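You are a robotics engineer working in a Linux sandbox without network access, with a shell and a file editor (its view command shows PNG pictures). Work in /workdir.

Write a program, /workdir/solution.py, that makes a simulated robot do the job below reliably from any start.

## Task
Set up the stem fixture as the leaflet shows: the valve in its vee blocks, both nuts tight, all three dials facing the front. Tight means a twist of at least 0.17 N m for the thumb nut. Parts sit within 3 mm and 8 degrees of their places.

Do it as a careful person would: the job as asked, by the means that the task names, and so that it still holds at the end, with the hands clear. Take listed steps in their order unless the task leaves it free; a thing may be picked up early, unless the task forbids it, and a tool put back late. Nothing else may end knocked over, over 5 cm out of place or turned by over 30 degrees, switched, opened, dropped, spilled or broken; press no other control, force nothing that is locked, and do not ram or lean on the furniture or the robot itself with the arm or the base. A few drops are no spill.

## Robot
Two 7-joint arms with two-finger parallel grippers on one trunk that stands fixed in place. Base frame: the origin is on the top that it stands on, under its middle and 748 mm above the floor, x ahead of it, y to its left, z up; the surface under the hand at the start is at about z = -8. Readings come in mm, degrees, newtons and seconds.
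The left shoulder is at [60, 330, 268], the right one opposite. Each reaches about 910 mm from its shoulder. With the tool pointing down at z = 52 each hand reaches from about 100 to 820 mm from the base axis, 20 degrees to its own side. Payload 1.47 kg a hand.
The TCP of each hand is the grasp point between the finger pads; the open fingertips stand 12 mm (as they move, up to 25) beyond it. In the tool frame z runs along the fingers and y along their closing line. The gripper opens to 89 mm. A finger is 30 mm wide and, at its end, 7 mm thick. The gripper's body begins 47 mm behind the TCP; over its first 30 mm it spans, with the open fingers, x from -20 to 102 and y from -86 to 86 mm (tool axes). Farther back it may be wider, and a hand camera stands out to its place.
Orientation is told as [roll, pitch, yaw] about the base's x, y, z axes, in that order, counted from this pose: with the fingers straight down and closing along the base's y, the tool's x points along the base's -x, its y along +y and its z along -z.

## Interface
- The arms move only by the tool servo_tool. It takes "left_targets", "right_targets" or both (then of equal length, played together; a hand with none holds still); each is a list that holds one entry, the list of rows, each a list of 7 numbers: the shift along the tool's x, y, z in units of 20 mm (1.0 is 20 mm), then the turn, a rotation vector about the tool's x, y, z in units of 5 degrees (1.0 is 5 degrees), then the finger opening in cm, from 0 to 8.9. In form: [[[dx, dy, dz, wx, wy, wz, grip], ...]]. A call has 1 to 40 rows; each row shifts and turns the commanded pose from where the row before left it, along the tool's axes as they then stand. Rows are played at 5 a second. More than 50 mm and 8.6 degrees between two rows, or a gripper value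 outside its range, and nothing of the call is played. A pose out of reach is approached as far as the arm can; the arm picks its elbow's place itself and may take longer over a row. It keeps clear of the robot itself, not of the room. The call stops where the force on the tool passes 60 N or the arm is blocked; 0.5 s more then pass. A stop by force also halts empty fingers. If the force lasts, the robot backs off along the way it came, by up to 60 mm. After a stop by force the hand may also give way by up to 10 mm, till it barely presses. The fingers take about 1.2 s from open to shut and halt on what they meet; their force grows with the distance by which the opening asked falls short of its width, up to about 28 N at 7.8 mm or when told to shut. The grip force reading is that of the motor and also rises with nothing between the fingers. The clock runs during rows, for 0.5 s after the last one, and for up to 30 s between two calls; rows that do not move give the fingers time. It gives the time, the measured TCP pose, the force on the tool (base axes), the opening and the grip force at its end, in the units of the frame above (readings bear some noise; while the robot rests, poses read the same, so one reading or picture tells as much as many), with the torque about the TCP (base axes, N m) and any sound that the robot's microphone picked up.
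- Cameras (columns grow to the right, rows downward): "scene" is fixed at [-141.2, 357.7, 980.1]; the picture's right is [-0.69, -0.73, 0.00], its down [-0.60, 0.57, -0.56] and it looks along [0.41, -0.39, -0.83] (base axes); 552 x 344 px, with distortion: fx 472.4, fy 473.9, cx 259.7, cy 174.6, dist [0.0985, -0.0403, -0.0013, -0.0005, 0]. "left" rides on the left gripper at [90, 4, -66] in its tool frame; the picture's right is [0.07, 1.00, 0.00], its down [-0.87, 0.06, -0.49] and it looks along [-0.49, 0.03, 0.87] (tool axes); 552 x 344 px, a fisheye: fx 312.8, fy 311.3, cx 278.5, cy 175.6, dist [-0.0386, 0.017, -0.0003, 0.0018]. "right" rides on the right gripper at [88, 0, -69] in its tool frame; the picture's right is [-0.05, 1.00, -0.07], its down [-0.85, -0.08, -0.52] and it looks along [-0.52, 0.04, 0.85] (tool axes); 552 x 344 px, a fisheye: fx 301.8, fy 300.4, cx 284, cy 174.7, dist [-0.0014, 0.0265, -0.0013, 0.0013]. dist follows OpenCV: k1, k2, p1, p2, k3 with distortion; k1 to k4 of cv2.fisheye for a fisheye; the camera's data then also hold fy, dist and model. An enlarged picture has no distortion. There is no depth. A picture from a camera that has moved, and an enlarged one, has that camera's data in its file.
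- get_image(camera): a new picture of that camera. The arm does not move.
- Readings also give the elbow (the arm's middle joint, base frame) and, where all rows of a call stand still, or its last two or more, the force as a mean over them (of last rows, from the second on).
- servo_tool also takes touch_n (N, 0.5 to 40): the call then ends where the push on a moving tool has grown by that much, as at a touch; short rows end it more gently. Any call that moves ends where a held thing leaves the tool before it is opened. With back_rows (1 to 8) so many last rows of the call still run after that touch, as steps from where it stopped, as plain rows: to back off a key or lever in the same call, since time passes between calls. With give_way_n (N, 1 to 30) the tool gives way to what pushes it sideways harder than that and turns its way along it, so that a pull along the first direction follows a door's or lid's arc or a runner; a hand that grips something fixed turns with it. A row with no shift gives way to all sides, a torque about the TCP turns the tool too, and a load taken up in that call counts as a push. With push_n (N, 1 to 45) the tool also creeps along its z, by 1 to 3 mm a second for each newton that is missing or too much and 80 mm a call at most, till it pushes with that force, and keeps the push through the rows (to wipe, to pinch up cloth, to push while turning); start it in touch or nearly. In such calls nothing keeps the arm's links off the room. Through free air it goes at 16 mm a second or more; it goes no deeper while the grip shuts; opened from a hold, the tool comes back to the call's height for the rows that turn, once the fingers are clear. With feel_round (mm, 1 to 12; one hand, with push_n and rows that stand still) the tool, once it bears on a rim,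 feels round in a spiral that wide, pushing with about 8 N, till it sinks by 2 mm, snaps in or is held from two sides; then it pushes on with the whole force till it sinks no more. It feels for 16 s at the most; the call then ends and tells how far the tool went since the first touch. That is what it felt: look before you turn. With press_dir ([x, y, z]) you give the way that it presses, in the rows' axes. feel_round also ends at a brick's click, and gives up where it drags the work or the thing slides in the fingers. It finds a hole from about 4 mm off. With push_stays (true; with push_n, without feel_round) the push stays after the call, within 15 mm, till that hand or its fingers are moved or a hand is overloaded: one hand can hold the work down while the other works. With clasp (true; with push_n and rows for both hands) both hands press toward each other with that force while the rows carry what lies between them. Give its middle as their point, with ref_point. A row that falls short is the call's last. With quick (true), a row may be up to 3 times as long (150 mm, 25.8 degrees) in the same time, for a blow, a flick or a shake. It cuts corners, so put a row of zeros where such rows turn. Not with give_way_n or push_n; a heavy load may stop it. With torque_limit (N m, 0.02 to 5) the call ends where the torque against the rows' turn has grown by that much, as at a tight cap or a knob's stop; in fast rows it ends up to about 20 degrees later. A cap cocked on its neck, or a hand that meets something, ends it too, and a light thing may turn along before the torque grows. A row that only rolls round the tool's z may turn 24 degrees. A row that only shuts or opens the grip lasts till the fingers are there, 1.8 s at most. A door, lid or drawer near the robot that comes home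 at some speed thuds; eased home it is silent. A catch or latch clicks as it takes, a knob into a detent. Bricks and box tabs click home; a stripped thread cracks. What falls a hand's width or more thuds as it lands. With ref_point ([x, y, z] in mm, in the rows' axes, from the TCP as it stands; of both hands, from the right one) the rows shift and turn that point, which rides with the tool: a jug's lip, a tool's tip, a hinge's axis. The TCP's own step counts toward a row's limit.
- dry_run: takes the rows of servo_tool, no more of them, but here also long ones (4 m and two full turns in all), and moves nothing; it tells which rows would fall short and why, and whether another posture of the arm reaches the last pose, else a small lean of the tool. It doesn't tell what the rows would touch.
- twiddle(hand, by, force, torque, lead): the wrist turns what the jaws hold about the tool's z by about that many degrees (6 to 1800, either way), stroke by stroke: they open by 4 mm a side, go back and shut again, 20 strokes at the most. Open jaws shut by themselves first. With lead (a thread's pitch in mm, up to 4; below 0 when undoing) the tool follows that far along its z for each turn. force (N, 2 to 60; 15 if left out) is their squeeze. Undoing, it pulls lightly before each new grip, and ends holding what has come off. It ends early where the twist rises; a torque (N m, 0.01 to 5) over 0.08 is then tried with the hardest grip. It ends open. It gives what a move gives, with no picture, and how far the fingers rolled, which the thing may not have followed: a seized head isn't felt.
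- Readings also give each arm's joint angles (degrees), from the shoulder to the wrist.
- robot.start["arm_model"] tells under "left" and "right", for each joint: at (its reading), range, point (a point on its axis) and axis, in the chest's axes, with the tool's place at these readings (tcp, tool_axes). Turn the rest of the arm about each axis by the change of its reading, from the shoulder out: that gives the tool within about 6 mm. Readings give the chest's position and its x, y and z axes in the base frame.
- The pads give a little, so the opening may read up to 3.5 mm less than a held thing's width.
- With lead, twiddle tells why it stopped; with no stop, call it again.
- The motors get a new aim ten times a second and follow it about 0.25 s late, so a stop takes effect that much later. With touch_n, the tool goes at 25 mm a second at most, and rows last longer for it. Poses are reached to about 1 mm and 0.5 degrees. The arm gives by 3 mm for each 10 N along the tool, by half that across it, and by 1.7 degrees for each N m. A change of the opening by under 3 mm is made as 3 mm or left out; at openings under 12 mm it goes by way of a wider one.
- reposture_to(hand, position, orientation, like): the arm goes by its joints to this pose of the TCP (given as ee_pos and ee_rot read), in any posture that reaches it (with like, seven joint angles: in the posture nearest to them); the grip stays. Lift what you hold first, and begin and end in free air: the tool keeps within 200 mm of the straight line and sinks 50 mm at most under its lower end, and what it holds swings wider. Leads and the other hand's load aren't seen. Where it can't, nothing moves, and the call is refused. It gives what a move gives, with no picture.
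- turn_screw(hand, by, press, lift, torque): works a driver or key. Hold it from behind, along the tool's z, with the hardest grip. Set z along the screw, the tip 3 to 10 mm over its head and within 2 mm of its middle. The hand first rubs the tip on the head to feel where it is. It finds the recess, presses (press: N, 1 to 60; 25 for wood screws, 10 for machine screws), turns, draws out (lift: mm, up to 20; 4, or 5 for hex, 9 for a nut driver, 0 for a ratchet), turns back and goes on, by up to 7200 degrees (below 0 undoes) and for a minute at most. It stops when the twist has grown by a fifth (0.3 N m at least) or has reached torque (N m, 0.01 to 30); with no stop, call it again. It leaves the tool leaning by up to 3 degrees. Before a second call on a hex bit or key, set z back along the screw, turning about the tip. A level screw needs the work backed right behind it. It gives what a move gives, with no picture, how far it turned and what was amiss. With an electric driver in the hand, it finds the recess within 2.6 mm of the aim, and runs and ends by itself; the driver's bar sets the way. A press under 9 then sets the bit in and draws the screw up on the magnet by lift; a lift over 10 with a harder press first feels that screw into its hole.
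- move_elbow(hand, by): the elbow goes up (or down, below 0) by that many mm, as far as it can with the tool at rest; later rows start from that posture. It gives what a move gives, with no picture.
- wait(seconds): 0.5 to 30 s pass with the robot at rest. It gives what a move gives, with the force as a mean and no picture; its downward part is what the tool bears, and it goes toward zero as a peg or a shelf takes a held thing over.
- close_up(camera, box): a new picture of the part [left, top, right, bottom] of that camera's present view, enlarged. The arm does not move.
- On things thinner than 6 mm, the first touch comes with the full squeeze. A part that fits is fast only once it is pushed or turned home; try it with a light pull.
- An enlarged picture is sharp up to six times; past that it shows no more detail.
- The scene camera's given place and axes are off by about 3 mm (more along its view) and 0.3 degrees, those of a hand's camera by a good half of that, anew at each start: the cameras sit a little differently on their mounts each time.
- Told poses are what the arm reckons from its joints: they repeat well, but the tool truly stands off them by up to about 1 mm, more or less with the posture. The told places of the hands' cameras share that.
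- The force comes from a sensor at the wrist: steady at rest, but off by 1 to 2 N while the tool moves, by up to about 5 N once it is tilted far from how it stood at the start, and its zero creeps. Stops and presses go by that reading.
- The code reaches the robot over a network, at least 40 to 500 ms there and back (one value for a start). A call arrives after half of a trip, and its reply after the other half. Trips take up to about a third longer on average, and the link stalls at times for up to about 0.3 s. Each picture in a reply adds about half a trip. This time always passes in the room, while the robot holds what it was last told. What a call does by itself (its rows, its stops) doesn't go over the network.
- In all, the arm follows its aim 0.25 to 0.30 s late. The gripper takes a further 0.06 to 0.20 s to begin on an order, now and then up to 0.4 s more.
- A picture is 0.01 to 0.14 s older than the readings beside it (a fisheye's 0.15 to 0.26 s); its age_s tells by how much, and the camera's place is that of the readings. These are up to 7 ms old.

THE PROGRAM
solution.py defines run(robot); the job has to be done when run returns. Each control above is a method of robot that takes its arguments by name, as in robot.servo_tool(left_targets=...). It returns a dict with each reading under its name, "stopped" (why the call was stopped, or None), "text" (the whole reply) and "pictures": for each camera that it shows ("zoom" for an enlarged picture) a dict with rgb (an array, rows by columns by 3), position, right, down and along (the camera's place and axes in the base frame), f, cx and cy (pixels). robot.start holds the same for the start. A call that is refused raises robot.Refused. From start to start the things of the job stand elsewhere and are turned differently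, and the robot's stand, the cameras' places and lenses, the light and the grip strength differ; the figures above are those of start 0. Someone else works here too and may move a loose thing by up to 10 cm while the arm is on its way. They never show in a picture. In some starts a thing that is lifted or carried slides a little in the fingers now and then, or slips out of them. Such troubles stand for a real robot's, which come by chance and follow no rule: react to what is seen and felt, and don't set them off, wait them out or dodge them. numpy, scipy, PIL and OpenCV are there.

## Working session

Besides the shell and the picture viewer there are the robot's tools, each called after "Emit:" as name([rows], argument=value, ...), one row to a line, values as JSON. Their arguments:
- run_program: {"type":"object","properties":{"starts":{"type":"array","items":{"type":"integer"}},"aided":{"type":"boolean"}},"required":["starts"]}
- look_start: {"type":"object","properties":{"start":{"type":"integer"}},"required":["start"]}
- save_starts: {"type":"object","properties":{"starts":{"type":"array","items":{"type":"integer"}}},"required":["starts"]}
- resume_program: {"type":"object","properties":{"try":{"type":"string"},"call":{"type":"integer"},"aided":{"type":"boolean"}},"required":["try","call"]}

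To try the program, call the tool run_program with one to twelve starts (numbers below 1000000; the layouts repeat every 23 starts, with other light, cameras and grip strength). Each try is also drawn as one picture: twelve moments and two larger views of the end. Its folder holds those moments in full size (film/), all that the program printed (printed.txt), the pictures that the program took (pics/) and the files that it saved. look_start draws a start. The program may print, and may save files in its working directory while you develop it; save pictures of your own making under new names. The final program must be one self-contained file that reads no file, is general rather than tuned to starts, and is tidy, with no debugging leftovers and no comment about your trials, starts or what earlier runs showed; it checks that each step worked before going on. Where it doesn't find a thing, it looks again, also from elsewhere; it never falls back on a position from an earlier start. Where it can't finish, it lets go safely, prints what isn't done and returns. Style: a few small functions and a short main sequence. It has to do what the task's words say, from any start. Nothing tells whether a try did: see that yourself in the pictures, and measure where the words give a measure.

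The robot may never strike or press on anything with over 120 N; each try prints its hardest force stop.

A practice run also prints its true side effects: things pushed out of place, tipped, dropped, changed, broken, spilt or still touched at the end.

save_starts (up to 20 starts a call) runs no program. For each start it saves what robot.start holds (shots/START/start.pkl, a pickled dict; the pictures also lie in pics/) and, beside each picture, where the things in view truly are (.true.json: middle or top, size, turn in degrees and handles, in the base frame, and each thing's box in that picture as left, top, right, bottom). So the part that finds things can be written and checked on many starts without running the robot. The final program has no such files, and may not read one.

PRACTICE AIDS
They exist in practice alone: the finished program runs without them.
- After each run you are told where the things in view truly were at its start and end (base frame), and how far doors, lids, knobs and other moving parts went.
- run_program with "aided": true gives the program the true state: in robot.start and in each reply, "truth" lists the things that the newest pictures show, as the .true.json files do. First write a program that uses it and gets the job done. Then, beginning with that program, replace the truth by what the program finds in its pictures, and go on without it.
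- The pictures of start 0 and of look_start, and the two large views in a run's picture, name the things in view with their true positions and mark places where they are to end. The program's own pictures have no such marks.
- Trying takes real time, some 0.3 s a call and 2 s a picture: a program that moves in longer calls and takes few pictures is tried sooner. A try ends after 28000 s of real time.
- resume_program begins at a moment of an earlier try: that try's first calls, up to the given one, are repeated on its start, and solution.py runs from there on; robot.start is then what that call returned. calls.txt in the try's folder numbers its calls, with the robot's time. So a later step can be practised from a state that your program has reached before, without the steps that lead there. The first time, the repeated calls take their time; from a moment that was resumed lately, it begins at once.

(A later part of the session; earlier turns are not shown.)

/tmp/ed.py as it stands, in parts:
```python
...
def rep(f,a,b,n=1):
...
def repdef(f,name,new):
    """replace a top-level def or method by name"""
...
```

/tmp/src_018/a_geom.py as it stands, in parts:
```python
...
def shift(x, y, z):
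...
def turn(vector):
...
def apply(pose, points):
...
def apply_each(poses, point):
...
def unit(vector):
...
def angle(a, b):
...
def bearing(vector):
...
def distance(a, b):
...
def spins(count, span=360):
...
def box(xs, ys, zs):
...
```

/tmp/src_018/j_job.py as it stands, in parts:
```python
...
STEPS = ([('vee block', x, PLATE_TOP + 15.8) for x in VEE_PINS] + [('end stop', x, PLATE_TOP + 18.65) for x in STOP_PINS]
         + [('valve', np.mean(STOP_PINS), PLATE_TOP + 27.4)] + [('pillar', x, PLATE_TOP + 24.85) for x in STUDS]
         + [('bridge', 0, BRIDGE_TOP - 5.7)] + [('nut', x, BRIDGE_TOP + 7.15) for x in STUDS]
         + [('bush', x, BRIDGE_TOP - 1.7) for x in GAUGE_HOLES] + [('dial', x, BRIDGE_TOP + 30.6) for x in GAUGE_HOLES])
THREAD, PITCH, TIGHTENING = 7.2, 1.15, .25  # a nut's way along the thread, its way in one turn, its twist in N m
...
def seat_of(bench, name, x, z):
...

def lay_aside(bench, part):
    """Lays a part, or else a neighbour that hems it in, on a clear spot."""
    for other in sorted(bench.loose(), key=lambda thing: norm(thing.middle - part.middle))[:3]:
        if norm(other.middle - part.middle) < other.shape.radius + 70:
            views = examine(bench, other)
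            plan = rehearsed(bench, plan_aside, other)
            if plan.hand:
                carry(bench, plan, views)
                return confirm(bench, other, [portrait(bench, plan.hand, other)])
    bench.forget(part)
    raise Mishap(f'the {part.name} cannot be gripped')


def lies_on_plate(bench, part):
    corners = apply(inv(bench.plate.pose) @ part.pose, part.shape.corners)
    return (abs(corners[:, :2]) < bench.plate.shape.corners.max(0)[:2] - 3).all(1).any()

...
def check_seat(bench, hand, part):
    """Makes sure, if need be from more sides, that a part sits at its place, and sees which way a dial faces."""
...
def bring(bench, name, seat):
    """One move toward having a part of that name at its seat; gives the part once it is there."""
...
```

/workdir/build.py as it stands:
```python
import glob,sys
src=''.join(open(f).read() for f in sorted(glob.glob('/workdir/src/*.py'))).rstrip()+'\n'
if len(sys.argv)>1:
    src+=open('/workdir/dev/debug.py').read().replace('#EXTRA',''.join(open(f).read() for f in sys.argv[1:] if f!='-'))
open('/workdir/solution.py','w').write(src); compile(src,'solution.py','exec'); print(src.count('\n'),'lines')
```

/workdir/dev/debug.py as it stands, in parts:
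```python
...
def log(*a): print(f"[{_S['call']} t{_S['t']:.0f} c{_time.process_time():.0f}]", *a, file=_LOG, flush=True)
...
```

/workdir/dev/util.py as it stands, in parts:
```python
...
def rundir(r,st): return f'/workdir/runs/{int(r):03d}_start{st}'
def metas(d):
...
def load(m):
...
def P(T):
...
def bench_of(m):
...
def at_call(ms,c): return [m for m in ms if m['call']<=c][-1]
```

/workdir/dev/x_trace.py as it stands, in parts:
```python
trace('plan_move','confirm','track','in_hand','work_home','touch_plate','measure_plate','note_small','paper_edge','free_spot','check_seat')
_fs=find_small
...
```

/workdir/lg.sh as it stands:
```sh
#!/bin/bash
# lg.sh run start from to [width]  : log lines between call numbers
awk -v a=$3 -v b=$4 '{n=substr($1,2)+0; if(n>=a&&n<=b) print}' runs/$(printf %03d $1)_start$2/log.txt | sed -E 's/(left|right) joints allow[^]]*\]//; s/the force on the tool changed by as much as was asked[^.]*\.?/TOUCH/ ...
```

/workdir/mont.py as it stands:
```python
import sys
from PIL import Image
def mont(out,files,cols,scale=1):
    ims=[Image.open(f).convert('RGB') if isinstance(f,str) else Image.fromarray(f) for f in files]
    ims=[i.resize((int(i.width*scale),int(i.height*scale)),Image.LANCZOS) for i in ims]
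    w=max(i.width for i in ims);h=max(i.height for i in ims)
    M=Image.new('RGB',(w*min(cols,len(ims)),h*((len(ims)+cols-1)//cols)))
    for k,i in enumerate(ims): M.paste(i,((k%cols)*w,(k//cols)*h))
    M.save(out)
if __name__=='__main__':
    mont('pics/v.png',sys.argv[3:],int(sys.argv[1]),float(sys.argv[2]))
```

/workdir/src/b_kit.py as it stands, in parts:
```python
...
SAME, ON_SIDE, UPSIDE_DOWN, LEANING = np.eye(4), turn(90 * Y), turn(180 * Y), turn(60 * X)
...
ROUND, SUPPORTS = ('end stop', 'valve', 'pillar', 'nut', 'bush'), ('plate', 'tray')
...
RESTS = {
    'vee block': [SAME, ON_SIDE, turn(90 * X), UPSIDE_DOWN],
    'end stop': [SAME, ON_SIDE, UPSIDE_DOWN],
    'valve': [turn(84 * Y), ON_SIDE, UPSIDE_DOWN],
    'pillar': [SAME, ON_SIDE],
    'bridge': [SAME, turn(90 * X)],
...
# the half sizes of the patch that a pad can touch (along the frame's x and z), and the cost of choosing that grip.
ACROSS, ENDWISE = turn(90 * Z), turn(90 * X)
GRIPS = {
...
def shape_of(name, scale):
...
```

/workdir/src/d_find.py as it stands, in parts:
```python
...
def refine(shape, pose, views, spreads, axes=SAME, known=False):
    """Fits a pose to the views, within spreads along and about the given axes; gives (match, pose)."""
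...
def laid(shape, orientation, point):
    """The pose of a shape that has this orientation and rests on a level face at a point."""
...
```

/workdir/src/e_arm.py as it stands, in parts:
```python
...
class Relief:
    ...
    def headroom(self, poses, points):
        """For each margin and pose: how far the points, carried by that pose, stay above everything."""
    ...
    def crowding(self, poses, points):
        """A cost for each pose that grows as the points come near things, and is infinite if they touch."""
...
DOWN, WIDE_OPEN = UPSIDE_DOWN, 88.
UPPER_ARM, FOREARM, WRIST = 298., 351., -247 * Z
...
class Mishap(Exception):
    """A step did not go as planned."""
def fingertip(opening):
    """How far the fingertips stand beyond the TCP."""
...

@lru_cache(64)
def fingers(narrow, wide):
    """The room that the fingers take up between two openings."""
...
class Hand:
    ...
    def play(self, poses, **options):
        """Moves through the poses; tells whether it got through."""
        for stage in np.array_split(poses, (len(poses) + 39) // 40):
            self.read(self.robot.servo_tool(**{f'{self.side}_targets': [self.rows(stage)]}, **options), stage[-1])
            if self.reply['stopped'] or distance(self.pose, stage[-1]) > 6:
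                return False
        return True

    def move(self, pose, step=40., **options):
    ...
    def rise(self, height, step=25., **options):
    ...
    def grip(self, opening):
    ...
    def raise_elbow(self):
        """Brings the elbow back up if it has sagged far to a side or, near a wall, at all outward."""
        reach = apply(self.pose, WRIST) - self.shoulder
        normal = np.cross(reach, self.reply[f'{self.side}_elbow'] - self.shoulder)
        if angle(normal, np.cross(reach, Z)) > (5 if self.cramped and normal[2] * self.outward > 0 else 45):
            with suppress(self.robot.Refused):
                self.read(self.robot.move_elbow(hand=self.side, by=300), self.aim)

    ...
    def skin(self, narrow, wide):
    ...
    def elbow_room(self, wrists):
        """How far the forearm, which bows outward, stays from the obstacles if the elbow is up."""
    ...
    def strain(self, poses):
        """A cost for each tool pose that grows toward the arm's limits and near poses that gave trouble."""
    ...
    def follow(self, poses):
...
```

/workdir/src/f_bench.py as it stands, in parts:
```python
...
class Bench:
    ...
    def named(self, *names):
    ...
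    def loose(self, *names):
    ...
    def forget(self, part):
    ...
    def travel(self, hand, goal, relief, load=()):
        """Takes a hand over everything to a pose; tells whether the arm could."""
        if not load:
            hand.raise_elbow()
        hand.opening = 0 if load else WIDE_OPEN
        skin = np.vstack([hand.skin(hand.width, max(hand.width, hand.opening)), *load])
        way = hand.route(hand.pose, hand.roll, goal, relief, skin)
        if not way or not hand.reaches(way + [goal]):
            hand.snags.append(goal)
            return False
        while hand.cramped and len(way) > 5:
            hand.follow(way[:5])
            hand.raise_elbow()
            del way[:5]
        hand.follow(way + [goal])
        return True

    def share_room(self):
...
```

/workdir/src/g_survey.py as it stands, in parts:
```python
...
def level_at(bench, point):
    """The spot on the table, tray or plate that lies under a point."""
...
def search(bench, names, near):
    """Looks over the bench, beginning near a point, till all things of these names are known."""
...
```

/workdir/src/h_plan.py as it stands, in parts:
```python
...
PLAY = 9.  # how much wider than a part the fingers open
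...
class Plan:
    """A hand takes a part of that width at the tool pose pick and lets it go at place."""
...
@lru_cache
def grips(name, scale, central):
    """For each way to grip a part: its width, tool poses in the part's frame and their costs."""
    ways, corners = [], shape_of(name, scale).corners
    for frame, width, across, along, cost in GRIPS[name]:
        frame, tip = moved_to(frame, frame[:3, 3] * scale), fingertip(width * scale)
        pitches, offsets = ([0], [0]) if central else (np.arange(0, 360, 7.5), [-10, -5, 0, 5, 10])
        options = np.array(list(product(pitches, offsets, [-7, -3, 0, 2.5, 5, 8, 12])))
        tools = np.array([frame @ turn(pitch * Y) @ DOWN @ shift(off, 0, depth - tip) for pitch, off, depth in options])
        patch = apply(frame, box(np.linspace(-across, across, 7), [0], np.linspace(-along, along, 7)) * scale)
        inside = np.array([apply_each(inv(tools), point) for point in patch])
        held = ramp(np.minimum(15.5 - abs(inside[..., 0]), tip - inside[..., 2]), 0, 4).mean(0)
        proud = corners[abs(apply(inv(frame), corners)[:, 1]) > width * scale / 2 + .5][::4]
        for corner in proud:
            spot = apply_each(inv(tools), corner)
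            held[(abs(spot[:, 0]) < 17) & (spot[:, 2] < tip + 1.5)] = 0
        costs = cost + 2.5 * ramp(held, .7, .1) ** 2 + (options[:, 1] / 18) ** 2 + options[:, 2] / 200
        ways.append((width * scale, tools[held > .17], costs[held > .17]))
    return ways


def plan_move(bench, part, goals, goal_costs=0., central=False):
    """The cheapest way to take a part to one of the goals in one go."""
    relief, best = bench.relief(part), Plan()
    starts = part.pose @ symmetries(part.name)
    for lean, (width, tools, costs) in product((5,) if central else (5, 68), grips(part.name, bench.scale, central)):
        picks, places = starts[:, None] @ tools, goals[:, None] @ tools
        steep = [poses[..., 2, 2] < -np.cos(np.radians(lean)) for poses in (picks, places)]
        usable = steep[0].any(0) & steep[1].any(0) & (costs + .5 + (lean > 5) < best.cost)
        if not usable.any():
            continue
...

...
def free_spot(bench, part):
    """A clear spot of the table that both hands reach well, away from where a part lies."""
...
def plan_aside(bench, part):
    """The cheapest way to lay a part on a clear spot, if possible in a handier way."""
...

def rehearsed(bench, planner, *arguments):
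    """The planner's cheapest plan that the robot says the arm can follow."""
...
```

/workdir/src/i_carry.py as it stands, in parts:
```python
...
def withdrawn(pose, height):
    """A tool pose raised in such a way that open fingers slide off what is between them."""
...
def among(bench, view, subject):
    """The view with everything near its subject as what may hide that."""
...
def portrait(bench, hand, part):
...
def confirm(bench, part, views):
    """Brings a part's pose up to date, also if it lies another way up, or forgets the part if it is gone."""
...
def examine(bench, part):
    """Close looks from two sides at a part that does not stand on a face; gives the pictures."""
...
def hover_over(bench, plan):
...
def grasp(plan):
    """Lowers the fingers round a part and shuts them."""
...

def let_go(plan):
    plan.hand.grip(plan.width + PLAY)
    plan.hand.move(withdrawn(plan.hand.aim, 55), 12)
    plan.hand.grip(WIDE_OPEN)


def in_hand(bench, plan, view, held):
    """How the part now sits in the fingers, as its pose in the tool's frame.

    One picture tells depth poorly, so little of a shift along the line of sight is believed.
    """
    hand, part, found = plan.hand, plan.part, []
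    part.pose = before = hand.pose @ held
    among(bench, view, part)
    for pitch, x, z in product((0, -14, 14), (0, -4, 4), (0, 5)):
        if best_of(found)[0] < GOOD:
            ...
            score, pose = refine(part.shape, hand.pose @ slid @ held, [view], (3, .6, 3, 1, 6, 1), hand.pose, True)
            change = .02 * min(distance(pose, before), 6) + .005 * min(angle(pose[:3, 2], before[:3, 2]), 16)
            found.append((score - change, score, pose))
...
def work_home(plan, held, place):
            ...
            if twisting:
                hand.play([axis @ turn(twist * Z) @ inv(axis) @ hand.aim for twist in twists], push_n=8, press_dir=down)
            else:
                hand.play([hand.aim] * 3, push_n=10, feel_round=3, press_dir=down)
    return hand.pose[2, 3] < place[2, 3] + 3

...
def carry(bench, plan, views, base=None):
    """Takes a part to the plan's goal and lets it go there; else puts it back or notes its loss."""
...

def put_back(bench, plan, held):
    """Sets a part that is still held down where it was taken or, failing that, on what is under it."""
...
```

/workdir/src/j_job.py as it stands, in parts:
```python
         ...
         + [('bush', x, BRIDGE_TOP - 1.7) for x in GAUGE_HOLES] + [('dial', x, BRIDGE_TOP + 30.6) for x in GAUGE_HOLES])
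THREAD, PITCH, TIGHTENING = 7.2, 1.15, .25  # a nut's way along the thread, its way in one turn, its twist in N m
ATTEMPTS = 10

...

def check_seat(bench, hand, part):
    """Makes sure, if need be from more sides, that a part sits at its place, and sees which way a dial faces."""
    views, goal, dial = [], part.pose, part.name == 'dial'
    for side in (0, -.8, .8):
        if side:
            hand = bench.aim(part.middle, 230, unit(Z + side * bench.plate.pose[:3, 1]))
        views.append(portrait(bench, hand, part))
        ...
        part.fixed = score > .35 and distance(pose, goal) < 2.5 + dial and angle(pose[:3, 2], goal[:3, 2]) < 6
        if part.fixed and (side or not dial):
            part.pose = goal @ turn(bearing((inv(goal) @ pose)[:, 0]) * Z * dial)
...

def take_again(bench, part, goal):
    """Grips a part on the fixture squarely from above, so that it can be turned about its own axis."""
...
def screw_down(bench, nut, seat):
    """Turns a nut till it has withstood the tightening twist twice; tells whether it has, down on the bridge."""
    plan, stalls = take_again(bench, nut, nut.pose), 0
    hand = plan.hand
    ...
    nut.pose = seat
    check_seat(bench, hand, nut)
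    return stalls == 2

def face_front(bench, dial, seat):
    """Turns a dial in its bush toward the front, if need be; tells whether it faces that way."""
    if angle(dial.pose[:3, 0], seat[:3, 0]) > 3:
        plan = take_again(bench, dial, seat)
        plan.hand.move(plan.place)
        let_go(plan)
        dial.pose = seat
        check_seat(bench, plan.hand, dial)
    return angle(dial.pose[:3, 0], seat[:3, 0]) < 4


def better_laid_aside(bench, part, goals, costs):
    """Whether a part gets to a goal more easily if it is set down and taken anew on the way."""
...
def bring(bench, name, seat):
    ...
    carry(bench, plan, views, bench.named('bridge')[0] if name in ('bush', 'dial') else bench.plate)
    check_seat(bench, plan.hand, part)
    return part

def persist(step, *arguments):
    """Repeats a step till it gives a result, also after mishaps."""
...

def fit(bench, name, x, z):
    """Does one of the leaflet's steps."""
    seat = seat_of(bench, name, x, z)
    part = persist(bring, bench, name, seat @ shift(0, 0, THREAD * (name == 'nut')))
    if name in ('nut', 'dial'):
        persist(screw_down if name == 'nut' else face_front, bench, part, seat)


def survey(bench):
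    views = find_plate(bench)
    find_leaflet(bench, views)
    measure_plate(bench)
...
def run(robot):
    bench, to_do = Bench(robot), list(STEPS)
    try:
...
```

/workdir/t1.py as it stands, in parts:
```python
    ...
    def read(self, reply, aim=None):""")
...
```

```bash
cd /workdir && sed -i "s/\\\\\[\\\\\[\[\\\\d.\]+ /\\\\[\\\\[[-\\\\d.]+ /" t3.py && sed -i "s/x-?\\\\d+ z(\\\\d+)/x-?\\\\d+ z(-?\\\\d+)/" t3.py && grep -n "re.search" t3.py | cut -c1-140; grep -h "\] in_hand" runs/01[89]_*/log.txt | grep -vP '\[\[[-\d.]+ ([a-z ]+)\(([-\d. ]+)\|x-?\d+ z(\d+)/(-?\d+)\).* v(\d+) ' | head -3 | cut -c1-300
```

```text
8:        g=re.search(r'\[\[[-\d.]+ ([a-z ]+)\(([-\d. ]+)\|x-?\d+ z(-?\d+)/(-?\d+)\).* v(\d+) ',l); name=g[1]; c=np.array(g[2].split(),float
[169 t276 c50] in_hand [ [4.17 dial(195.0 131.0 22.6|x60 z91/-30) right 37.35 (356.0 -172.0 47.4|x103 z169/-168) (195.0 131.3 29.1|x-30 z180/177)] v51 (-0.1 -0.9 26.8|x-90 z90/0)] -> (-0.6 -0.5 26.2|x-90 z88/0) cpu 0.5
[191 t305 c52] in_hand [ [0.84 vee block(314.8 -180.7 55.0|x85 z0/81) right 39.04 (208.3 -44.9 30.4|x77 z180/-159) (314.6 -181.1 49.2|x85 z180/-36)] v54 (0.1 0.4 21.4|x-0 z180/-162)] -> (0.1 0.0 21.0|x-0 z180/-99) cpu 0.0
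[214 t350 c52] in_hand [ [1.12 vee block(307.8 -266.9 54.8|x85 z0/-10) right 39.04 (357.8 -1.4 30.5|x103 z180/65) (307.0 -266.4 49.2|x85 z180/-36)] v57 (0.0 -0.2 21.1|x-0 z180/-45)] -> (-0.0 0.1 20.7|x0 z180/-8) cpu 0.0
```

```bash
cd /workdir && python3 - <<'E'
s=open('t3.py').read().replace(r"\[\[[-\d.]+ ",r"\[ \[[-\d.]+ "); open('t3.py','w').write(s)
E
python3 t3.py; python3 ih2.py 19 0 1 3 11 12 19 22 32
```

```text
vee block 41 [(11, 7, '18:19:62')]
end stop 37 [(1, 3, '18:20:48'), (0, 7, '18:20:50')]
pillar 34 [(0, 6, '18:12:74'), (0, 4, '18:14:139')]
bridge 16 [(12, 11, '18:13:102')]
nut 32 []
bush 49 []
dial 44 [(3, 3, '18:18:83'), (2, 3, '19:0:87'), (0, 4, '19:1:83'), (2, 3, '19:12:134')]
vee block 16 prior [-0.59  0.18  0.08] [0.69 0.56 0.56] est [-0.71  0.04  0.  ] [0.67 0.32 0.33]
end stop 17 prior [-0.48  0.1   0.36] [0.46 0.75 0.29] est [-0.58  0.13 -0.08] [0.45 0.45 0.32]
valve 9 prior [-0.06  0.26 -0.72] [0.47 0.6  0.81] est [ 0.04  0.02 -0.86] [0.35 0.68 0.6 ]
pillar 17 prior [-0.39  0.04  0.26] [0.66 0.52 0.54] est [-0.25  0.16  0.02] [0.53 0.41 0.46]
bridge 8 prior [ 0.29  0.23 -0.13] [0.92 0.72 1.33] est [ 0.12  0.13 -0.41] [0.73 0.48 0.35]
nut 16 prior [-0.17  0.28 -0.23] [0.48 0.36 0.38] est [-0.24  0.31 -0.33] [0.53 0.38 0.34]
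bush 25 prior [-0.05 -0.05 -0.34] [0.48 0.52 0.58] est [-0.3   0.13 -0.19] [0.44 0.46 0.61]
dial 33 prior [-0.07 -0.02 -0.03] [0.67 0.73 0.62] est [-0.13  0.06 -0.18] [0.63 0.72 0.56]
```

```bash
cd /workdir && cat > t3.py <<'E'
import re,glob,sys,collections,numpy as np
C=collections.defaultdict(list)
for f in glob.glob('runs/01[89]_*/log.txt'):
    for l in open(f):
        if ']   . ' in l: z=float(re.findall(r'\[ *([-\d. ]+)\] \[',l)[0].split()[2])
        elif '] work_home' in l and '-> True' in l:
            n=re.search(r'\[\[[\d.]+ ([a-z ]+)\(',l).group(1); p=float(re.findall(r'\([-\d.]+ [-\d.]+ ([-\d.]+)\|',l)[-1]); C[n].append(round(z-p,1))
for n,c in C.items(): c=sorted(c); print(n,c[:4],np.median(c).round(1),c[-3:])
E
python3 t3.py; ./lg.sh 19 1 506 506 700 | head -1
```

```text
vee block [-1.0, -0.9, -0.8, -0.6] 0.2 [1.1, 1.9, 2.0]
end stop [-2.2, -0.9, -0.9, -0.8] 0.0 [0.5, 1.8, 2.0]
valve [-0.8, -0.2, -0.1, 0.4] 1.3 [2.2, 2.2, 2.2]
pillar [-1.9, -0.7, -0.5, -0.5] 0.0 [0.6, 1.1, 1.4]
bridge [-0.3, 0.0, 0.1, 0.2] 0.4 [1.0, 1.3, 1.4]
nut [-1.5, -1.3, -1.3, -1.1] -0.4 [1.0, 1.2, 1.4]
bush [-2.4, -1.9, -1.6, -1.2] -0.0 [1.1, 1.1, 1.4]
dial [-3.6, -1.1, -1.0, -0.6] 0.4 [1.1, 1.4, 1.5]
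[506] . r 3 {'push_n': 10, 'feel_round': 3, 'press_dir': [0.83, 0.01, 0.55]} [269.8 21.9 101. ] [-1 -55 -4] F [-0.3 -0.7 1. ] w 37.6 the right tool went since the first touch: [1.2, 2.5, -40.6] @3 it sank and bears again, or is held from two sides; the commanded pose is now the measured one
```

```bash
cd /workdir && grep -h "plan_move" runs/019_start3/log.txt | grep "nut.* True" | head -2 | cut -c1-260; cat > t1.py <<'E'
exec(open('dev/ed.py').read())
s=open('src/b_kit.py').read(); i=s.index('ACROSS, ENDWISE ='); j=s.index('@lru_cache\ndef shape_of')
s=s[:i]+'''ACROSS, ENDWISE = turn(90 * Z), turn(90 * X) @ spins(2)
GRIPS = {
    'vee block': [(ACROSS, 18.8, 15, 15, 0), (SAME, 39.2, 9, 15, .1)] + [(frame, 31.6, 9, 15, 3) for frame in ENDWISE],
    'end stop': [(SAME, 18.9, 0, 18, 0)] + [(frame, 37.3, 6, 6, 3) for frame in ENDWISE],
    'valve': [(shift(0, 0, z), 7, 0, 13, abs(z - 6) / 40) for z in (-6, 6, 16, 28)],
    'pillar': [(SAME, 18.4, 0, 24, 0), (ENDWISE[0], 49.7, 6, 6, 3)],
    'bridge': [(shift(x, 0, 0), 29.6, 15, 5.5, abs(x) / 30) for x in (-44, -22, 0, 22, 44)],
    'nut': [(shift(0, 0, 2.6), 23.6, 0, 4.5, 0)] + [(frame, 14.3, 6, 6, 3) for frame in ENDWISE],
    'bush': [(shift(0, 0, 5.5), 20.4, 0, 3.8, 0), (shift(0, 0, -3.9), 12.7, 0, 5.5, .3)]
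            + [(frame, 19, 5, 5, 3) for frame in ENDWISE],
    'dial': [(spin, 17.8, 11, 15, 0) for spin in spins(2)]
            + [(spin @ turn(skew * Y) @ ACROSS, 37.5, 8.8, 0, .2 + abs(skew) / 40)
               for skew in (0, -30, 30) for spin in spins(2)]
            + [(shift(0, 0, -40) @ spin, 7.4, 0, 3, 4) for spin in spins(12)],
}

# For turning a part at its place from straight above: the height of the fingertips on it, and its width there.
TURNING_GRIPS = {'nut': (-2.4, 23.6), 'dial': (13, 17.8)}


'''+s[j:]
open('src/b_kit.py','w').write(s)
rep('src/h_plan.py',"def grips(name, scale, central):","def grips(name, scale):")
rep('src/h_plan.py',"""        pitches, offsets = ([0], [0]) if central else (np.arange(0, 360, 7.5), [-10, -5, 0, 5, 10])
        options = np.array(list(product(pitches, offsets, [-7, -3, 0, 2.5, 5, 8, 12])))
""","")
rep('src/h_plan.py',"""    ways, corners = [], shape_of(name, scale).corners
""","""    ways, corners = [], shape_of(name, scale).corners
    options = box(np.arange(0, 360, 7.5), [-10, -5, 0, 5, 10], [-7, -3, 0, 2.5, 5, 8, 12])
""")
rep('src/h_plan.py',"goal_costs=0., central=False):","goal_costs):")
rep('src/h_plan.py',"product((5,) if central else (5, 68), grips(part.name, bench.scale, central))","product((5, 68), grips(part.name, bench.scale))")
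rep('src/h_plan.py','''def rehearsed(''','''def plan_turn(bench, part, degrees):
    """The cheapest way to turn a part at its place about its own axis."""
    height, width = np.multiply(TURNING_GRIPS[part.name], bench.scale)
    picks = part.pose @ shift(0, 0, height + fingertip(width)) @ spins(24 if part.name in ROUND else 2) @ DOWN
    places, plans = picks @ turn(-degrees * Z), [Plan()]
    for hand in bench.hands:
        costs = hand.strain(picks) + hand.strain(places) + .15 * hand.parked
        plans.append(Plan(costs.min(), part, hand, width, picks[costs.argmin()], places[costs.argmin()]))
    return min(plans, key=lambda plan: plan.cost)


def rehearsed(''')
rep('src/e_arm.py',"""            if self.reply['stopped'] or distance(self.pose, stage[-1]) > 6:
""","""            if self.reply['stopped'] or ('out of reach' in self.reply['text'] and distance(self.pose, stage[-1]) > 6):
""")
rep('src/e_arm.py',"> 0 else 45):","> 0 else 32):")
rep('src/f_bench.py',"""        hand.follow(way + [goal])
        return True""","""        hand.follow(way + [goal])
        hand.raise_elbow()
        return True""")
repdef('src/i_carry.py','let_go','''
def let_go(plan):
    hand = plan.hand
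    hand.grip(plan.width + PLAY)
    clear = withdrawn(hand.aim, 55)
    if not hand.move(clear, 12):
        hand.raise_elbow()
        hand.move(clear, 12)
    hand.grip(WIDE_OPEN)
''')
rep('src/i_carry.py',"""    hand, part, found = plan.hand, plan.part, []
    part.pose = before = hand.pose @ held
    among(bench, view, part)
""","""    hand, part = plan.hand, plan.part
    part.pose = before = hand.pose @ held
    score, pose = refine(part.shape, before, [among(bench, view, part)], (1.5, .6, 1.5, 1, .5, 1), hand.pose, True)
    found = [(score - .02 * distance(pose, before), score, pose)]
""")
rep('src/i_carry.py',".005 * min(angle(pose[:3, 2], before[:3, 2]), 16)",".02 * min(angle(pose[:3, 2], before[:3, 2]), 5)")
rep('src/i_carry.py',"return hand.pose[2, 3] < place[2, 3] + 3","return -2.5 < hand.pose[2, 3] - place[2, 3] < 3")
rep('src/i_carry.py',"push_n=8,","push_n=7,")
rep('src/j_job.py',"""def check_seat(bench, hand, part):
    \"\"\"Makes sure, if need be from more sides, that a part sits at its place, and sees which way a dial faces.\"\"\"
    views, goal, dial = [], part.pose, part.name == 'dial'
    for side in (0, -.8, .8):
        if side:
""","""def check_seat(bench, part, least_views=1):
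    \"\"\"Makes sure, if need be from more sides, that a part sits at its place, and sees which way a dial faces.\"\"\"
    views, goal, dial = [], part.pose, part.name == 'dial'
    hand = min(bench.hands, key=lambda h: distance(h.pose, goal))
    for side in (0, -.8, .8):
        if side or distance(hand.pose, goal) > 130:
""")
rep('src/j_job.py',"if part.fixed and (side or not dial):","if part.fixed and len(views) >= least_views:")
repdef('src/j_job.py','take_again','''
def take_again(bench, part, degrees=0):
    """Grips a part on the fixture so that it can be turned about its own axis."""
    plan = rehearsed(bench, plan_turn, part, degrees)
    if not plan.hand:
        raise Mishap(f'the {part.name} cannot be gripped')
    hover_over(bench, plan)
    grasp(plan)
    return plan
''')
rep('src/j_job.py',"take_again(bench, nut, nut.pose), 0","take_again(bench, nut), 0")
rep('src/j_job.py',"check_seat(bench, hand, nut)","check_seat(bench, nut)")
rep('src/j_job.py',"check_seat(bench, plan.hand, part)","check_seat(bench, part)")
repdef('src/j_job.py','face_front','''
def face_front(bench, dial, seat):
    """Tells whether a dial in its bush is seen to face the front, and else turns it that way."""
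    check_seat(bench, dial, 2)
    off = np.clip(bearing((inv(dial.pose) @ seat)[:, 0]), -120, 120)
    if abs(off) > 3:
        plan = take_again(bench, dial, off)
        plan.hand.move(plan.place)
        let_go(plan)
        dial.pose = plan.goal
    return abs(off) <= 3
''')
repdef('src/j_job.py','fit','''
def fit(bench, name, x, z):
    """Does one of the leaflet's steps."""
    seat = seat_of(bench, name, x, z)
    if name == 'dial':
        persist(set_dial, bench, seat)
    elif name == 'nut':
        persist(screw_down, bench, persist(bring, bench, name, seat @ shift(0, 0, THREAD)), seat)
    else:
        persist(bring, bench, name, seat)
''')
rep('src/j_job.py','''def persist(''','''def set_dial(bench, seat):
    """One move toward having a dial in a bush and facing the front; tells whether it does."""
    for dial in bench.named('dial'):
        if dial.fixed and distance(dial.pose, seat) < 5:
            return face_front(bench, dial, seat)
    bring(bench, 'dial', seat)
    return False


def persist(''')
rep('src/j_job.py',"ATTEMPTS = 10","ATTEMPTS = 14")
rep('src/j_job.py',"Bench(robot), list(STEPS)","Bench(robot), STEPS + RECHECKS")
rep('src/j_job.py',"THREAD, PITCH,","RECHECKS = STEPS[-3:-1]  # the dials that a later one may have brushed\nTHREAD, PITCH,")
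E
python3 t1.py
```

```text
[421 t647 c86] plan_move [ nut(316.9 134.5 93.3|x-47 z0/44) <(1, 4, 4)> 0 True] -> [1.62 nut(316.9 134.5 93.3|x-47 z0/44) right 23.53 (316.9 134.5 115.9|x58 z180/-136) (316.9 134.5 115.9|x133 z180/-136)] cpu 0.0
[469 t881 c88] plan_move [ nut(310.1 -74.8 93.3|x-47 z0/44) <(1, 4, 4)> 0 True] -> [1.46 nut(310.1 -74.8 93.3|x-47 z0/44) right 23.53 (310.1 -74.8 115.9|x43 z180/-136) (310.1 -74.8 115.9|x133 z180/-136)] cpu 0.0
```

```bash
cd /workdir && cat > t3.py <<'E'
exec(open('/workdir/dev/util.py').read())
d=lambda pl:'%.1f(%s w%.0f %.0f>%.0f) %s str%.0f'%(pl.cost,pl.hand.side[0],pl.width,angle(pl.pick[:3,2],-Z),angle(pl.place[:3,2],-Z),P(pl.pick),norm(apply(pl.pick,WRIST)-pl.hand.shoulder)) if pl.hand else 'inf'
b=bench_of(metas(rundir(19,11))[-1])
for p in b.loose(): t=time.process_time(); print(p.name,P(p.pose),d(plan_aside(b,p)),time.process_time()-t)
ms=metas(rundir(18,20))
for c in (476,499,525,570):
    m=at_call(ms,c); b=bench_of(m)
    for p in b.loose('end stop'): print(c,P(p.pose),d(plan_aside(b,p)),[(t['centre'],t['tilt'],t['yaw']) for t in m['truth'] if t['name']=='end stop'])
E
python3 t3.py; ./lg.sh 18 20 470 541 240 | grep -E "dry|MISHAP|touch" | cut -c1-200 | head -20
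```

```text
dial (892.9 158.7 7.3|x154 z85/64) inf 2.819419805
476 (147.8 322.5 0.5|x157 z94/-20) 7.3(l w19 26>68) (167.9 315.3 21.2|x-19 z154/160) str217 [([148.0, 324.0, 0.0], 90, 70.0), ([335.0, 286.0, 28.0], 0, 30.0)]
499 (148.0 323.0 -1.1|x-162 z94/-17) 7.4(l w19 26>68) (164.4 319.1 21.8|x-18 z154/168) str215 [([148.0, 324.0, 0.0], 90, 70.0), ([335.0, 286.0, 28.0], 0, 30.0)]
525 (147.9 323.1 -1.1|x175 z94/-17) 9.0(l w19 26>68) (164.1 318.4 21.8|x-17 z154/165) str215 [([148.0, 324.0, 0.0], 90, 70.0), ([335.0, 286.0, 28.0], 0, 30.0)]
570 (148.0 322.9 -0.7|x68 z90/-20) 10.5(l w19 52>38) (165.3 314.7 20.3|x167 z128/156) str315 [([148.0, 324.0, 0.0], 90, 70.0), ([335.0, 286.0, 28.0], 0, 30.0)]
[476] dry left hand would fall short: row 18, 19, 20, 21, 22, 23, 24 (row 18: the arm would meet the robot's body; short by 3.0 mm and 6.0 degrees; another posture of the arm reaches the last pose)
[476] MISHAP the end stop is out of reach
[496] . r 12 {'touch_n': 4} [166.1 320.6 60.5] [3 -25 161] F [2.7 -0.8 2.7] w 28.1 right hand out of reach, approached as far as the arm can: row 4 (row 4: the arm would meet the robot's body; short b
[499] MISHAP the fingers did not get hold of the end stop
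[514] dry left hand would fall short: row 18, 19, 20, 21, 22, 23, 24 (row 18: the arm would meet the robot's body; short by 3.0 mm and 6.0 degrees; another posture of the arm reaches the last pose)
[514] MISHAP the end stop is out of reach
[525] dry left hand would fall short: row 18, 19, 20, 21, 22, 23, 24 (row 18: the arm would meet the robot's body; short by 3.0 mm and 6.0 degrees; another posture of the arm reaches the last pose)
[525] MISHAP the end stop is out of reach
[541] MISHAP the end stop cannot be gripped
```

```bash
cd /workdir && cat > t3.py <<'E'
import json,glob,numpy as np
for s in (11,34,3,26):
    seen={}
    for f in glob.glob(f'shots/{s}/pics/*.true.json')+glob.glob(f'shots/{s}/*.true.json'):
        j=json.load(open(f)); j=j if isinstance(j,list) else j.get('things',j)
        for t in j: seen[(t['name'],tuple(t['centre']))]=t
    print(s,[(n.split()[-1],[int(x) for x in c],int(t['tilt']),int(t['yaw'])) for (n,c),t in sorted(seen.items()) if n in('dial gauge','gauge bush','setting valve')])
E
python3 t3.py
```

```text
11 [('gauge', [649, 93, 6], 90, -178), ('gauge', [654, -123, 10], 75, -31), ('gauge', [885, 143, 6], 90, 155), ('bush', [696, -148, 6], 0, -3), ('bush', [711, 40, 6], 0, -160), ('bush', [870, -208, 6], 0, -74), ('valve', [885, -76, 24], 90, -17)]
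34 [('gauge', [622, -128, 6], 90, -135), ('gauge', [668, 82, 10], 75, -78), ('gauge', [880, 131, 6], 90, 136), ('bush', [696, -148, 6], 0, -3), ('bush', [711, 40, 6], 0, -160), ('bush', [870, -208, 6], 0, -74), ('valve', [885, -76, 24], 90, -22)]
3 [('gauge', [168, -272, 8], 90, -36), ('gauge', [190, -268, 13], 98, 79), ('gauge', [479, -106, 8], 90, 161), ('bush', [280, -444, 8], 0, 86), ('bush', [404, -270, 16], 0, 96), ('bush', [513, -285, 8], 0, -6), ('valve', [289, -276, 27], 90, 177)]
26 [('gauge', [139, -289, 13], 75, -82), ('gauge', [277, -136, 8], 90, 138), ('gauge', [472, -96, 8], 90, 57), ('bush', [280, -444, 8], 0, 86), ('bush', [404, -270, 16], 0, 96), ('bush', [513, -285, 8], 0, -6), ('valve', [289, -276, 27], 90, -178)]
```

Emit:
save_starts(starts=[57,80,103,126])

```text
shots/57: start.pkl, pics/000_scene.true.json, pics/000_right.true.json, pics/000_left.true.json
shots/80: start.pkl, pics/000_scene.true.json, pics/000_right.true.json, pics/000_left.true.json
shots/103: start.pkl, pics/000_scene.true.json, pics/000_right.true.json, pics/000_left.true.json
shots/126: start.pkl, pics/000_scene.true.json, pics/000_right.true.json, pics/000_left.true.json
```

```bash
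cd /workdir && sed -i 's/(11,34,3,26)/(57,80,103,126)/; s/,.gauge bush.,.setting valve.)/,)/' t3.py && python3 t3.py
```

```text
57 [('gauge', [611, -133, 6], 90, -125), ('gauge', [671, 50, 6], 90, -164), ('gauge', [901, 154, 6], 90, 102)]
80 [('gauge', [604, -167, 6], 90, -166), ('gauge', [665, 143, 10], 75, 17), ('gauge', [902, 155, 6], 90, 135)]
103 [('gauge', [643, -148, 6], 90, -120), ('gauge', [706, 24, 6], 90, -93), ('gauge', [877, 126, 6], 90, 116)]
126 [('gauge', [671, 56, 6], 90, -167), ('gauge', [672, -141, 6], 90, 19), ('gauge', [878, 144, 6], 90, 127)]
```

```bash
cd /workdir && cat > t1.py <<'E'
exec(open('dev/ed.py').read())
rep('src/h_plan.py','''def plan_turn(''','''def plan_shove(bench, part):
    """The cheapest way to push a part some way toward a clear spot with shut fingers."""
    spot, with_part, without, plans = level_at(bench, part.pose[:3, 3]), bench.relief(), bench.relief(part), [Plan()]
    wanted, extent = free_spot(bench, part) - spot, apply(part.pose, part.shape.corners) - spot
    tips = np.vstack([shift(0, 0, 3 + lean / 4) @ spins(12) @ turn(lean * Y) @ DOWN @ shift(0, 0, -fingertip(0))
                      for lean in (0, 25, 45)])
    for hand, way in product(bench.hands, spins(16)[:, :3, 0]):
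        path = [shift(*spot + gone * way) @ tips for gone in np.linspace((extent @ way).min() - 24, 30, 4)]
        blocked = without.headroom(np.array([shift(*40 * way + 3 * Z) @ part.pose]), part.shape.skin)[0] < 0
        costs = hand.strain(path[0]) + hand.strain(path[-1]) + angle(way, wanted) / 60 + 6 * blocked
        for relief, poses in zip([with_part] + 3 * [without], path):
            costs += relief.crowding(poses, hand.skin(0, 0))
        plans.append(Plan(costs.min(), part, hand, 0, path[0][costs.argmin()], path[-1][costs.argmin()]))
    return min(plans, key=lambda plan: plan.cost)


def plan_turn(''')
rep('src/i_carry.py','''def put_back(''','''def shove(bench, plan):
    """Pushes a part along with shut fingers; it then has to be found anew."""
    hand = plan.hand
    hover_over(bench, plan)
    hand.grip(0)
    if hand.move(plan.pick, 4, touch_n=4):
        hand.move(plan.place, 4, touch_n=6)
    hand.rise(60)
    plan.part.pose = plan.goal
    bench.forget(plan.part)


def put_back(''')
repdef('src/j_job.py','lay_aside','''
def lay_aside(bench, part):
    """Lays a part, or else a neighbour that hems it in, on a clear spot; failing that, shoves it."""
    for other in sorted(bench.loose(), key=lambda thing: norm(thing.middle - part.middle))[:3]:
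        if norm(other.middle - part.middle) < other.shape.radius + 70:
            views = examine(bench, other)
            plan = rehearsed(bench, plan_aside, other)
            if plan.hand:
                carry(bench, plan, views)
                return confirm(bench, other, [portrait(bench, plan.hand, other)])
    plan = rehearsed(bench, plan_shove, part)
    if plan.hand:
        return shove(bench, plan)
    bench.forget(part)
    raise Mishap(f'the {part.name} cannot be gripped')
''')
E
python3 t1.py; cat > t3.py <<'E'
exec(open('/workdir/dev/util.py').read())
d=lambda pl:'%.1f(%s w%.0f %.0f>%.0f) %s %s str%.0f'%(pl.cost,pl.hand.side[0],pl.width,angle(pl.pick[:3,2],-Z),angle(pl.place[:3,2],-Z),P(pl.pick),P(pl.place),norm(apply(pl.pick,WRIST)-pl.hand.shoulder)) if pl.hand else 'inf'
b=bench_of(metas(rundir(19,11))[-1]); p=b.loose()[0]; print(P(b.named('leaflet')[0].pose))
t=time.process_time(); print(d(plan_shove(b,p)),time.process_time()-t)
for yaw in (100,120,135,155):
    p.pose=laid(p.shape,turn(yaw*Z)@RESTS['dial'][3],np.array([890,150,b.floor])); print(yaw,d(plan_aside(b,p)))
print(d(plan_turn(b,[t for t in b.named('dial') if t.fixed][0],40)))
E
python3 t3.py
```

```text
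(588.5 198.1 -8.9|x-5 z0/-8)
inf 0.5706156490000001
100 6.6(l w37 45>45) (897.0 151.2 29.9|x10 z135/10) (260.0 -7.2 29.9|x-90 z135/-90) str700
120 8.0(l w37 38>38) (899.6 158.6 29.0|x-0 z142/-0) (272.6 2.6 29.0|x-30 z142/-30) str711
135 9.0(l w37 38>38) (890.0 158.9 30.3|x15 z142/15) (266.3 6.3 30.3|x-30 z142/-30) str717
155 inf
0.8(r w18 0>0) (578.4 -36.5 144.0|x-3 z180/172) (578.4 -36.5 144.0|x37 z180/172) str608
```

```bash
cd /workdir && cat > t3.py <<'E'
exec(open('/workdir/dev/util.py').read())
b=bench_of(metas(rundir(19,11))[-1]); p=b.loose()[0]; h=b.hands[0]; lf=b.named('leaflet')[0]; print(lf.shape.radius/shape_of('leaflet',1.).radius)
for lean in (35,45,55):
  for a in (-15,0,15,30):
    T=np.array([shift(935,155,b.floor+3+lean/4)@turn((a+180)*Z)@turn(lean*Y)@DOWN@shift(0,0,-fingertip(0))]); w=apply_each(T,WRIST)
    print(lean,a,w,norm(w-h.shoulder).round(),h.elbow_room(w),h.strain(T),b.relief().crowding(T,h.skin(0,0)))
E
python3 t3.py
```

```text
1.06
35 -15 [[784.71 195.27 230.89]] 738.0 [24.4] [inf] [2.4]
35 0 [[779.41 155.   230.89]] 741.0 [38.84] [inf] [2.4]
35 15 [[784.71 114.73 230.89]] 757.0 [52.25] [inf] [2.4]
35 30 [[800.26  77.21 230.89]] 783.0 [63.2] [inf] [0.82]
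45 -15 [[749.73 204.64 203.  ]] 704.0 [26.3] [inf] [inf]
45 0 [[743.19 155.   203.  ]] 708.0 [65.51] [5.69] [inf]
45 15 [[749.73 105.36 203.  ]] 728.0 [52.21] [7.39] [inf]
45 30 [[768.89  59.1  203.  ]] 762.0 [66.15] [inf] [inf]
55 -15 [[720.37 212.51 169.28]] 678.0 [5.01] [inf] [inf]
55 0 [[712.8  155.   169.28]] 683.0 [50.24] [6.38] [inf]
55 15 [[720.37  97.49 169.28]] 707.0 [87.34] [4.44] [inf]
55 30 [[742.57  43.9  169.28]] 747.0 [66.21] [inf] [inf]
```

```bash
cd /workdir && cat > t1.py <<'E'
exec(open('dev/ed.py').read())
rep('src/h_plan.py',"for hand, way in product(bench.hands, spins(16)[:, :3, 0]):","for hand, way, gap in product(bench.hands, spins(16)[:, :3, 0], (14, 24, 38)):")
rep('src/h_plan.py',".min() - 24, 30, 4)",".min() - gap, 30, 4)")
rep('src/h_plan.py',"(0, 25, 45)","(0, 25, 50)")
E
python3 t1.py; cat > t3.py <<'E'
exec(open('/workdir/dev/util.py').read())
d=lambda pl:'%.1f(%s w%.0f %.0f>%.0f) %s %s str%.0f'%(pl.cost,pl.hand.side[0],pl.width,angle(pl.pick[:3,2],-Z),angle(pl.place[:3,2],-Z),P(pl.pick),P(pl.place),norm(apply(pl.pick,WRIST)-pl.hand.shoulder)) if pl.hand else 'inf'
b=bench_of(metas(rundir(19,11))[-1]); p=b.loose()[0]
t=time.process_time(); print(d(plan_shove(b,p)),time.process_time()-t)
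E
python3 t3.py; sed -i "s/trace('plan_move',/trace('plan_shove','face_front','plan_move',/" dev/x_trace.py; python3 build.py dev/x_trace.py
```

```text
inf 1.038136149
1879 lines
```

```bash
cd /workdir && cat >> t3.py <<'E'
h=b.hands[0]; spot=level_at(b,p.pose[:3,3]); ext=apply(p.pose,p.shape.corners)-spot
for wa in (157.5,180,202.5):
  way=turn(wa*Z)[:3,0]
  for a in (0,15,30):
    T=np.array([shift(*spot+g*way)@shift(0,0,15.5)@turn((a+180)*Z)@turn(50*Y)@DOWN@shift(0,0,-fingertip(0)) for g in np.linspace((ext@way).min()-38,30,4)]); w=apply_each(T,WRIST)
    print(wa,a,norm(w-h.shoulder,axis=1).round(),h.elbow_room(w).round(),b.relief().crowding(T[:1],h.skin(0,0)),b.relief(p).crowding(T,h.skin(0,0)))
E
python3 t3.py
```

```text
inf 1.079025793
157.5 0 [709. 681. 652. 624.] [72. 65. 57. 50.] [inf] [ inf 0.38  inf  inf]
157.5 15 [732. 704. 675. 646.] [57. 96. 99. 92.] [inf] [ inf  inf 0.87  inf]
157.5 30 [770. 741. 712. 683.] [ 71.  71. 102. 125.] [inf] [ inf  inf  inf 0.67]
180 0 [708. 680. 652. 624.] [55. 56. 58. 59.] [0.38] [0.38  inf  inf  inf]
180 15 [730. 702. 675. 648.] [ 49.  93. 100. 101.] [0.77] [0.77 0.77 0.86 0.77]
180 30 [766. 739. 712. 686.] [ 64.  67. 102. 128.] [inf] [inf inf inf inf]
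202.5 0 [700. 676. 653. 630.] [37. 48. 58. 68.] [inf] [inf inf inf inf]
202.5 15 [720. 697. 675. 654.] [ 60.  89. 100. 110.] [0.08] [0.08 0.38 2.4   inf]
202.5 30 [755. 734. 713. 692.] [ 57.  63. 101. 127.] [0.08] [0.08 0.77  inf  inf]
```

```bash
cd /workdir && cat > t1.py <<'E'
exec(open('dev/ed.py').read())
rep('src/h_plan.py',"spins(16)[:, :3, 0], (14, 24, 38)","spins(24)[:, :3, 0], (14, 24, 34)")
rep('src/h_plan.py',"lean / 4) @ spins(12)","lean / 4) @ spins(24)")
rep('src/h_plan.py',"(0, 25, 50)","(0, 20, 40, 50)")
rep('src/h_plan.py',"costs += relief.crowding(poses, hand.skin(0, 0))","costs[costs < np.inf] += relief.crowding(poses[costs < np.inf], hand.skin(0, 0))")
E
python3 t1.py; head -4 t3.py > t4.py; python3 t4.py;  python3 build.py dev/x_trace.py
```

```text
11.2(l w0 50>50) (814.5 153.9 28.0|x15 z130/15) (905.0 153.9 28.0|x15 z130/15) str620 0.5962109590000001
1879 lines
```

```bash
cd /workdir && cat > t1.py <<'E'
exec(open('dev/ed.py').read())
rep('src/h_plan.py',"(0, 20, 40, 50)","(0, 25, 45, 55)")
rep('src/h_plan.py',"spins(24)[:, :3, 0], (14, 24, 34)","apply_each(turn(-105 * Z) @ spins(15, 225), wanted), (14, 24, 32)")
rep('src/h_plan.py',"wanted, extent = free_spot(bench, part) - spot,","wanted, extent = unit((free_spot(bench, part) - spot) * [1, 1, 0]),")
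E
python3 t1.py; python3 t4.py;  python3 build.py dev/x_trace.py
```

```text
inf 0.498859842
1879 lines
```

```bash
cd /workdir && cp t4.py t3.py; cat >> t3.py <<'E'
h=b.hands[0]; spot=level_at(b,p.pose[:3,3]); ext=apply(p.pose,p.shape.corners)-spot; print(P(b.named('tray')[0].pose),spot,ext[:,2].max())
for wa in (179,194):
  way=turn(wa*Z)[:3,0]
  for lean,a in ((45,0),(45,15),(55,0),(55,15)):
    T=np.array([shift(*spot+g*way)@shift(0,0,3+lean/4)@turn((a+180)*Z)@turn(lean*Y)@DOWN@shift(0,0,-fingertip(0)) for g in np.linspace((ext@way).min()-32,30,4)]); w=apply_each(T,WRIST)
    print(wa,lean,a,norm(w-h.shoulder,axis=1).round(),h.elbow_room(w).round(),b.relief().headroom(T[:1],h.skin(0,0))[0],b.relief(p).headroom(T,h.skin(0,0))[0])
E
python3 t3.py
```

```text
inf 0.5015895020000001
(886.2 -1.9 -3.0|x-0 z0/39) [892.92 158.66  -3.06] 20.56189739916527
179 45 0 [716. 690. 664. 638.] [59. 64. 65. 66.] [3.29] [  3.29   3.29 -31.52 -30.19]
179 45 15 [736. 710. 684. 659.] [ 50.  87. 104. 105.] [3.29] [3.29 3.29 3.29 3.29]
179 55 0 [691. 665. 639. 613.] [48. 49. 50. 51.] [0.65] [  4.05 -13.   -45.5  -41.59]
179 55 15 [714. 689. 664. 639.] [76. 94. 95. 95.] [-3.3] [-3.3  -1.34 -1.34 -1.34]
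194 45 0 [712. 688. 664. 641.] [53. 59. 66. 72.] [3.29] [  3.29  -8.06 -28.93 -17.46]
194 45 15 [731. 708. 685. 662.] [ 46.  87. 104. 111.] [3.29] [3.29 3.29 3.29 2.66]
194 55 0 [686. 663. 639. 616.] [37. 44. 50. 57.] [-21.31] [-21.31 -24.18 -42.92 -28.86]
194 55 15 [709. 686. 664. 642.] [ 79.  89.  95. 102.] [0.5] [  4.05 -10.35  -3.3   -6.82]
```

```bash
cd /workdir && cat > t1.py <<'E'
exec(open('dev/ed.py').read())
repdef('src/h_plan.py','plan_shove','''
def plan_shove(bench, part):
    """The cheapest way to push a part, or just its lower end, some way toward a clear spot with shut fingers."""
    reliefs, plans = [bench.relief()] + 3 * [bench.relief(part)], [Plan()]
    wanted = unit((free_spot(bench, part) - part.middle) * [1, 1, 0])
    tips = np.vstack([shift(0, 0, 3 + lean / 4) @ spins(24) @ turn(lean * Y) @ DOWN @ shift(0, 0, -fingertip(0))
                      for lean in (0, 20, 40, 50)])
    for hand, veer, run_up, end in product(bench.hands, range(-105, 106, 15), (25, 35, 50, 90), (0, .7)):
        spot = level_at(bench, apply(part.pose, end * part.shape.corners[:, 2].min() * Z))
        way = apply(turn(veer * Z), wanted)
        path = [shift(*spot + gone * way) @ tips for gone in np.linspace(-run_up, 30, 4)]
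        blocked = reliefs[1].headroom(np.array([shift(*40 * way + 3 * Z) @ part.pose]), part.shape.skin)[0] < 0
        costs = hand.strain(path[0]) + hand.strain(path[-1]) + abs(veer) / 60 + 3 * end + 6 * blocked
        for relief, poses in zip(reliefs, path):
            costs[costs < np.inf] += relief.crowding(poses[costs < np.inf], hand.skin(0, 0))
        plans.append(Plan(costs.min(), part, hand, 0, path[0][costs.argmin()], path[-1][costs.argmin()]))
    return min(plans, key=lambda plan: plan.cost)
''')
E
python3 t1.py; python3 t4.py;  python3 build.py dev/x_trace.py
```

```text
13.6(l w0 40>40) (909.8 123.7 28.5|x-15 z140/-15) (829.9 126.6 28.5|x-15 z140/-15) str717 0.725686529
1881 lines
```

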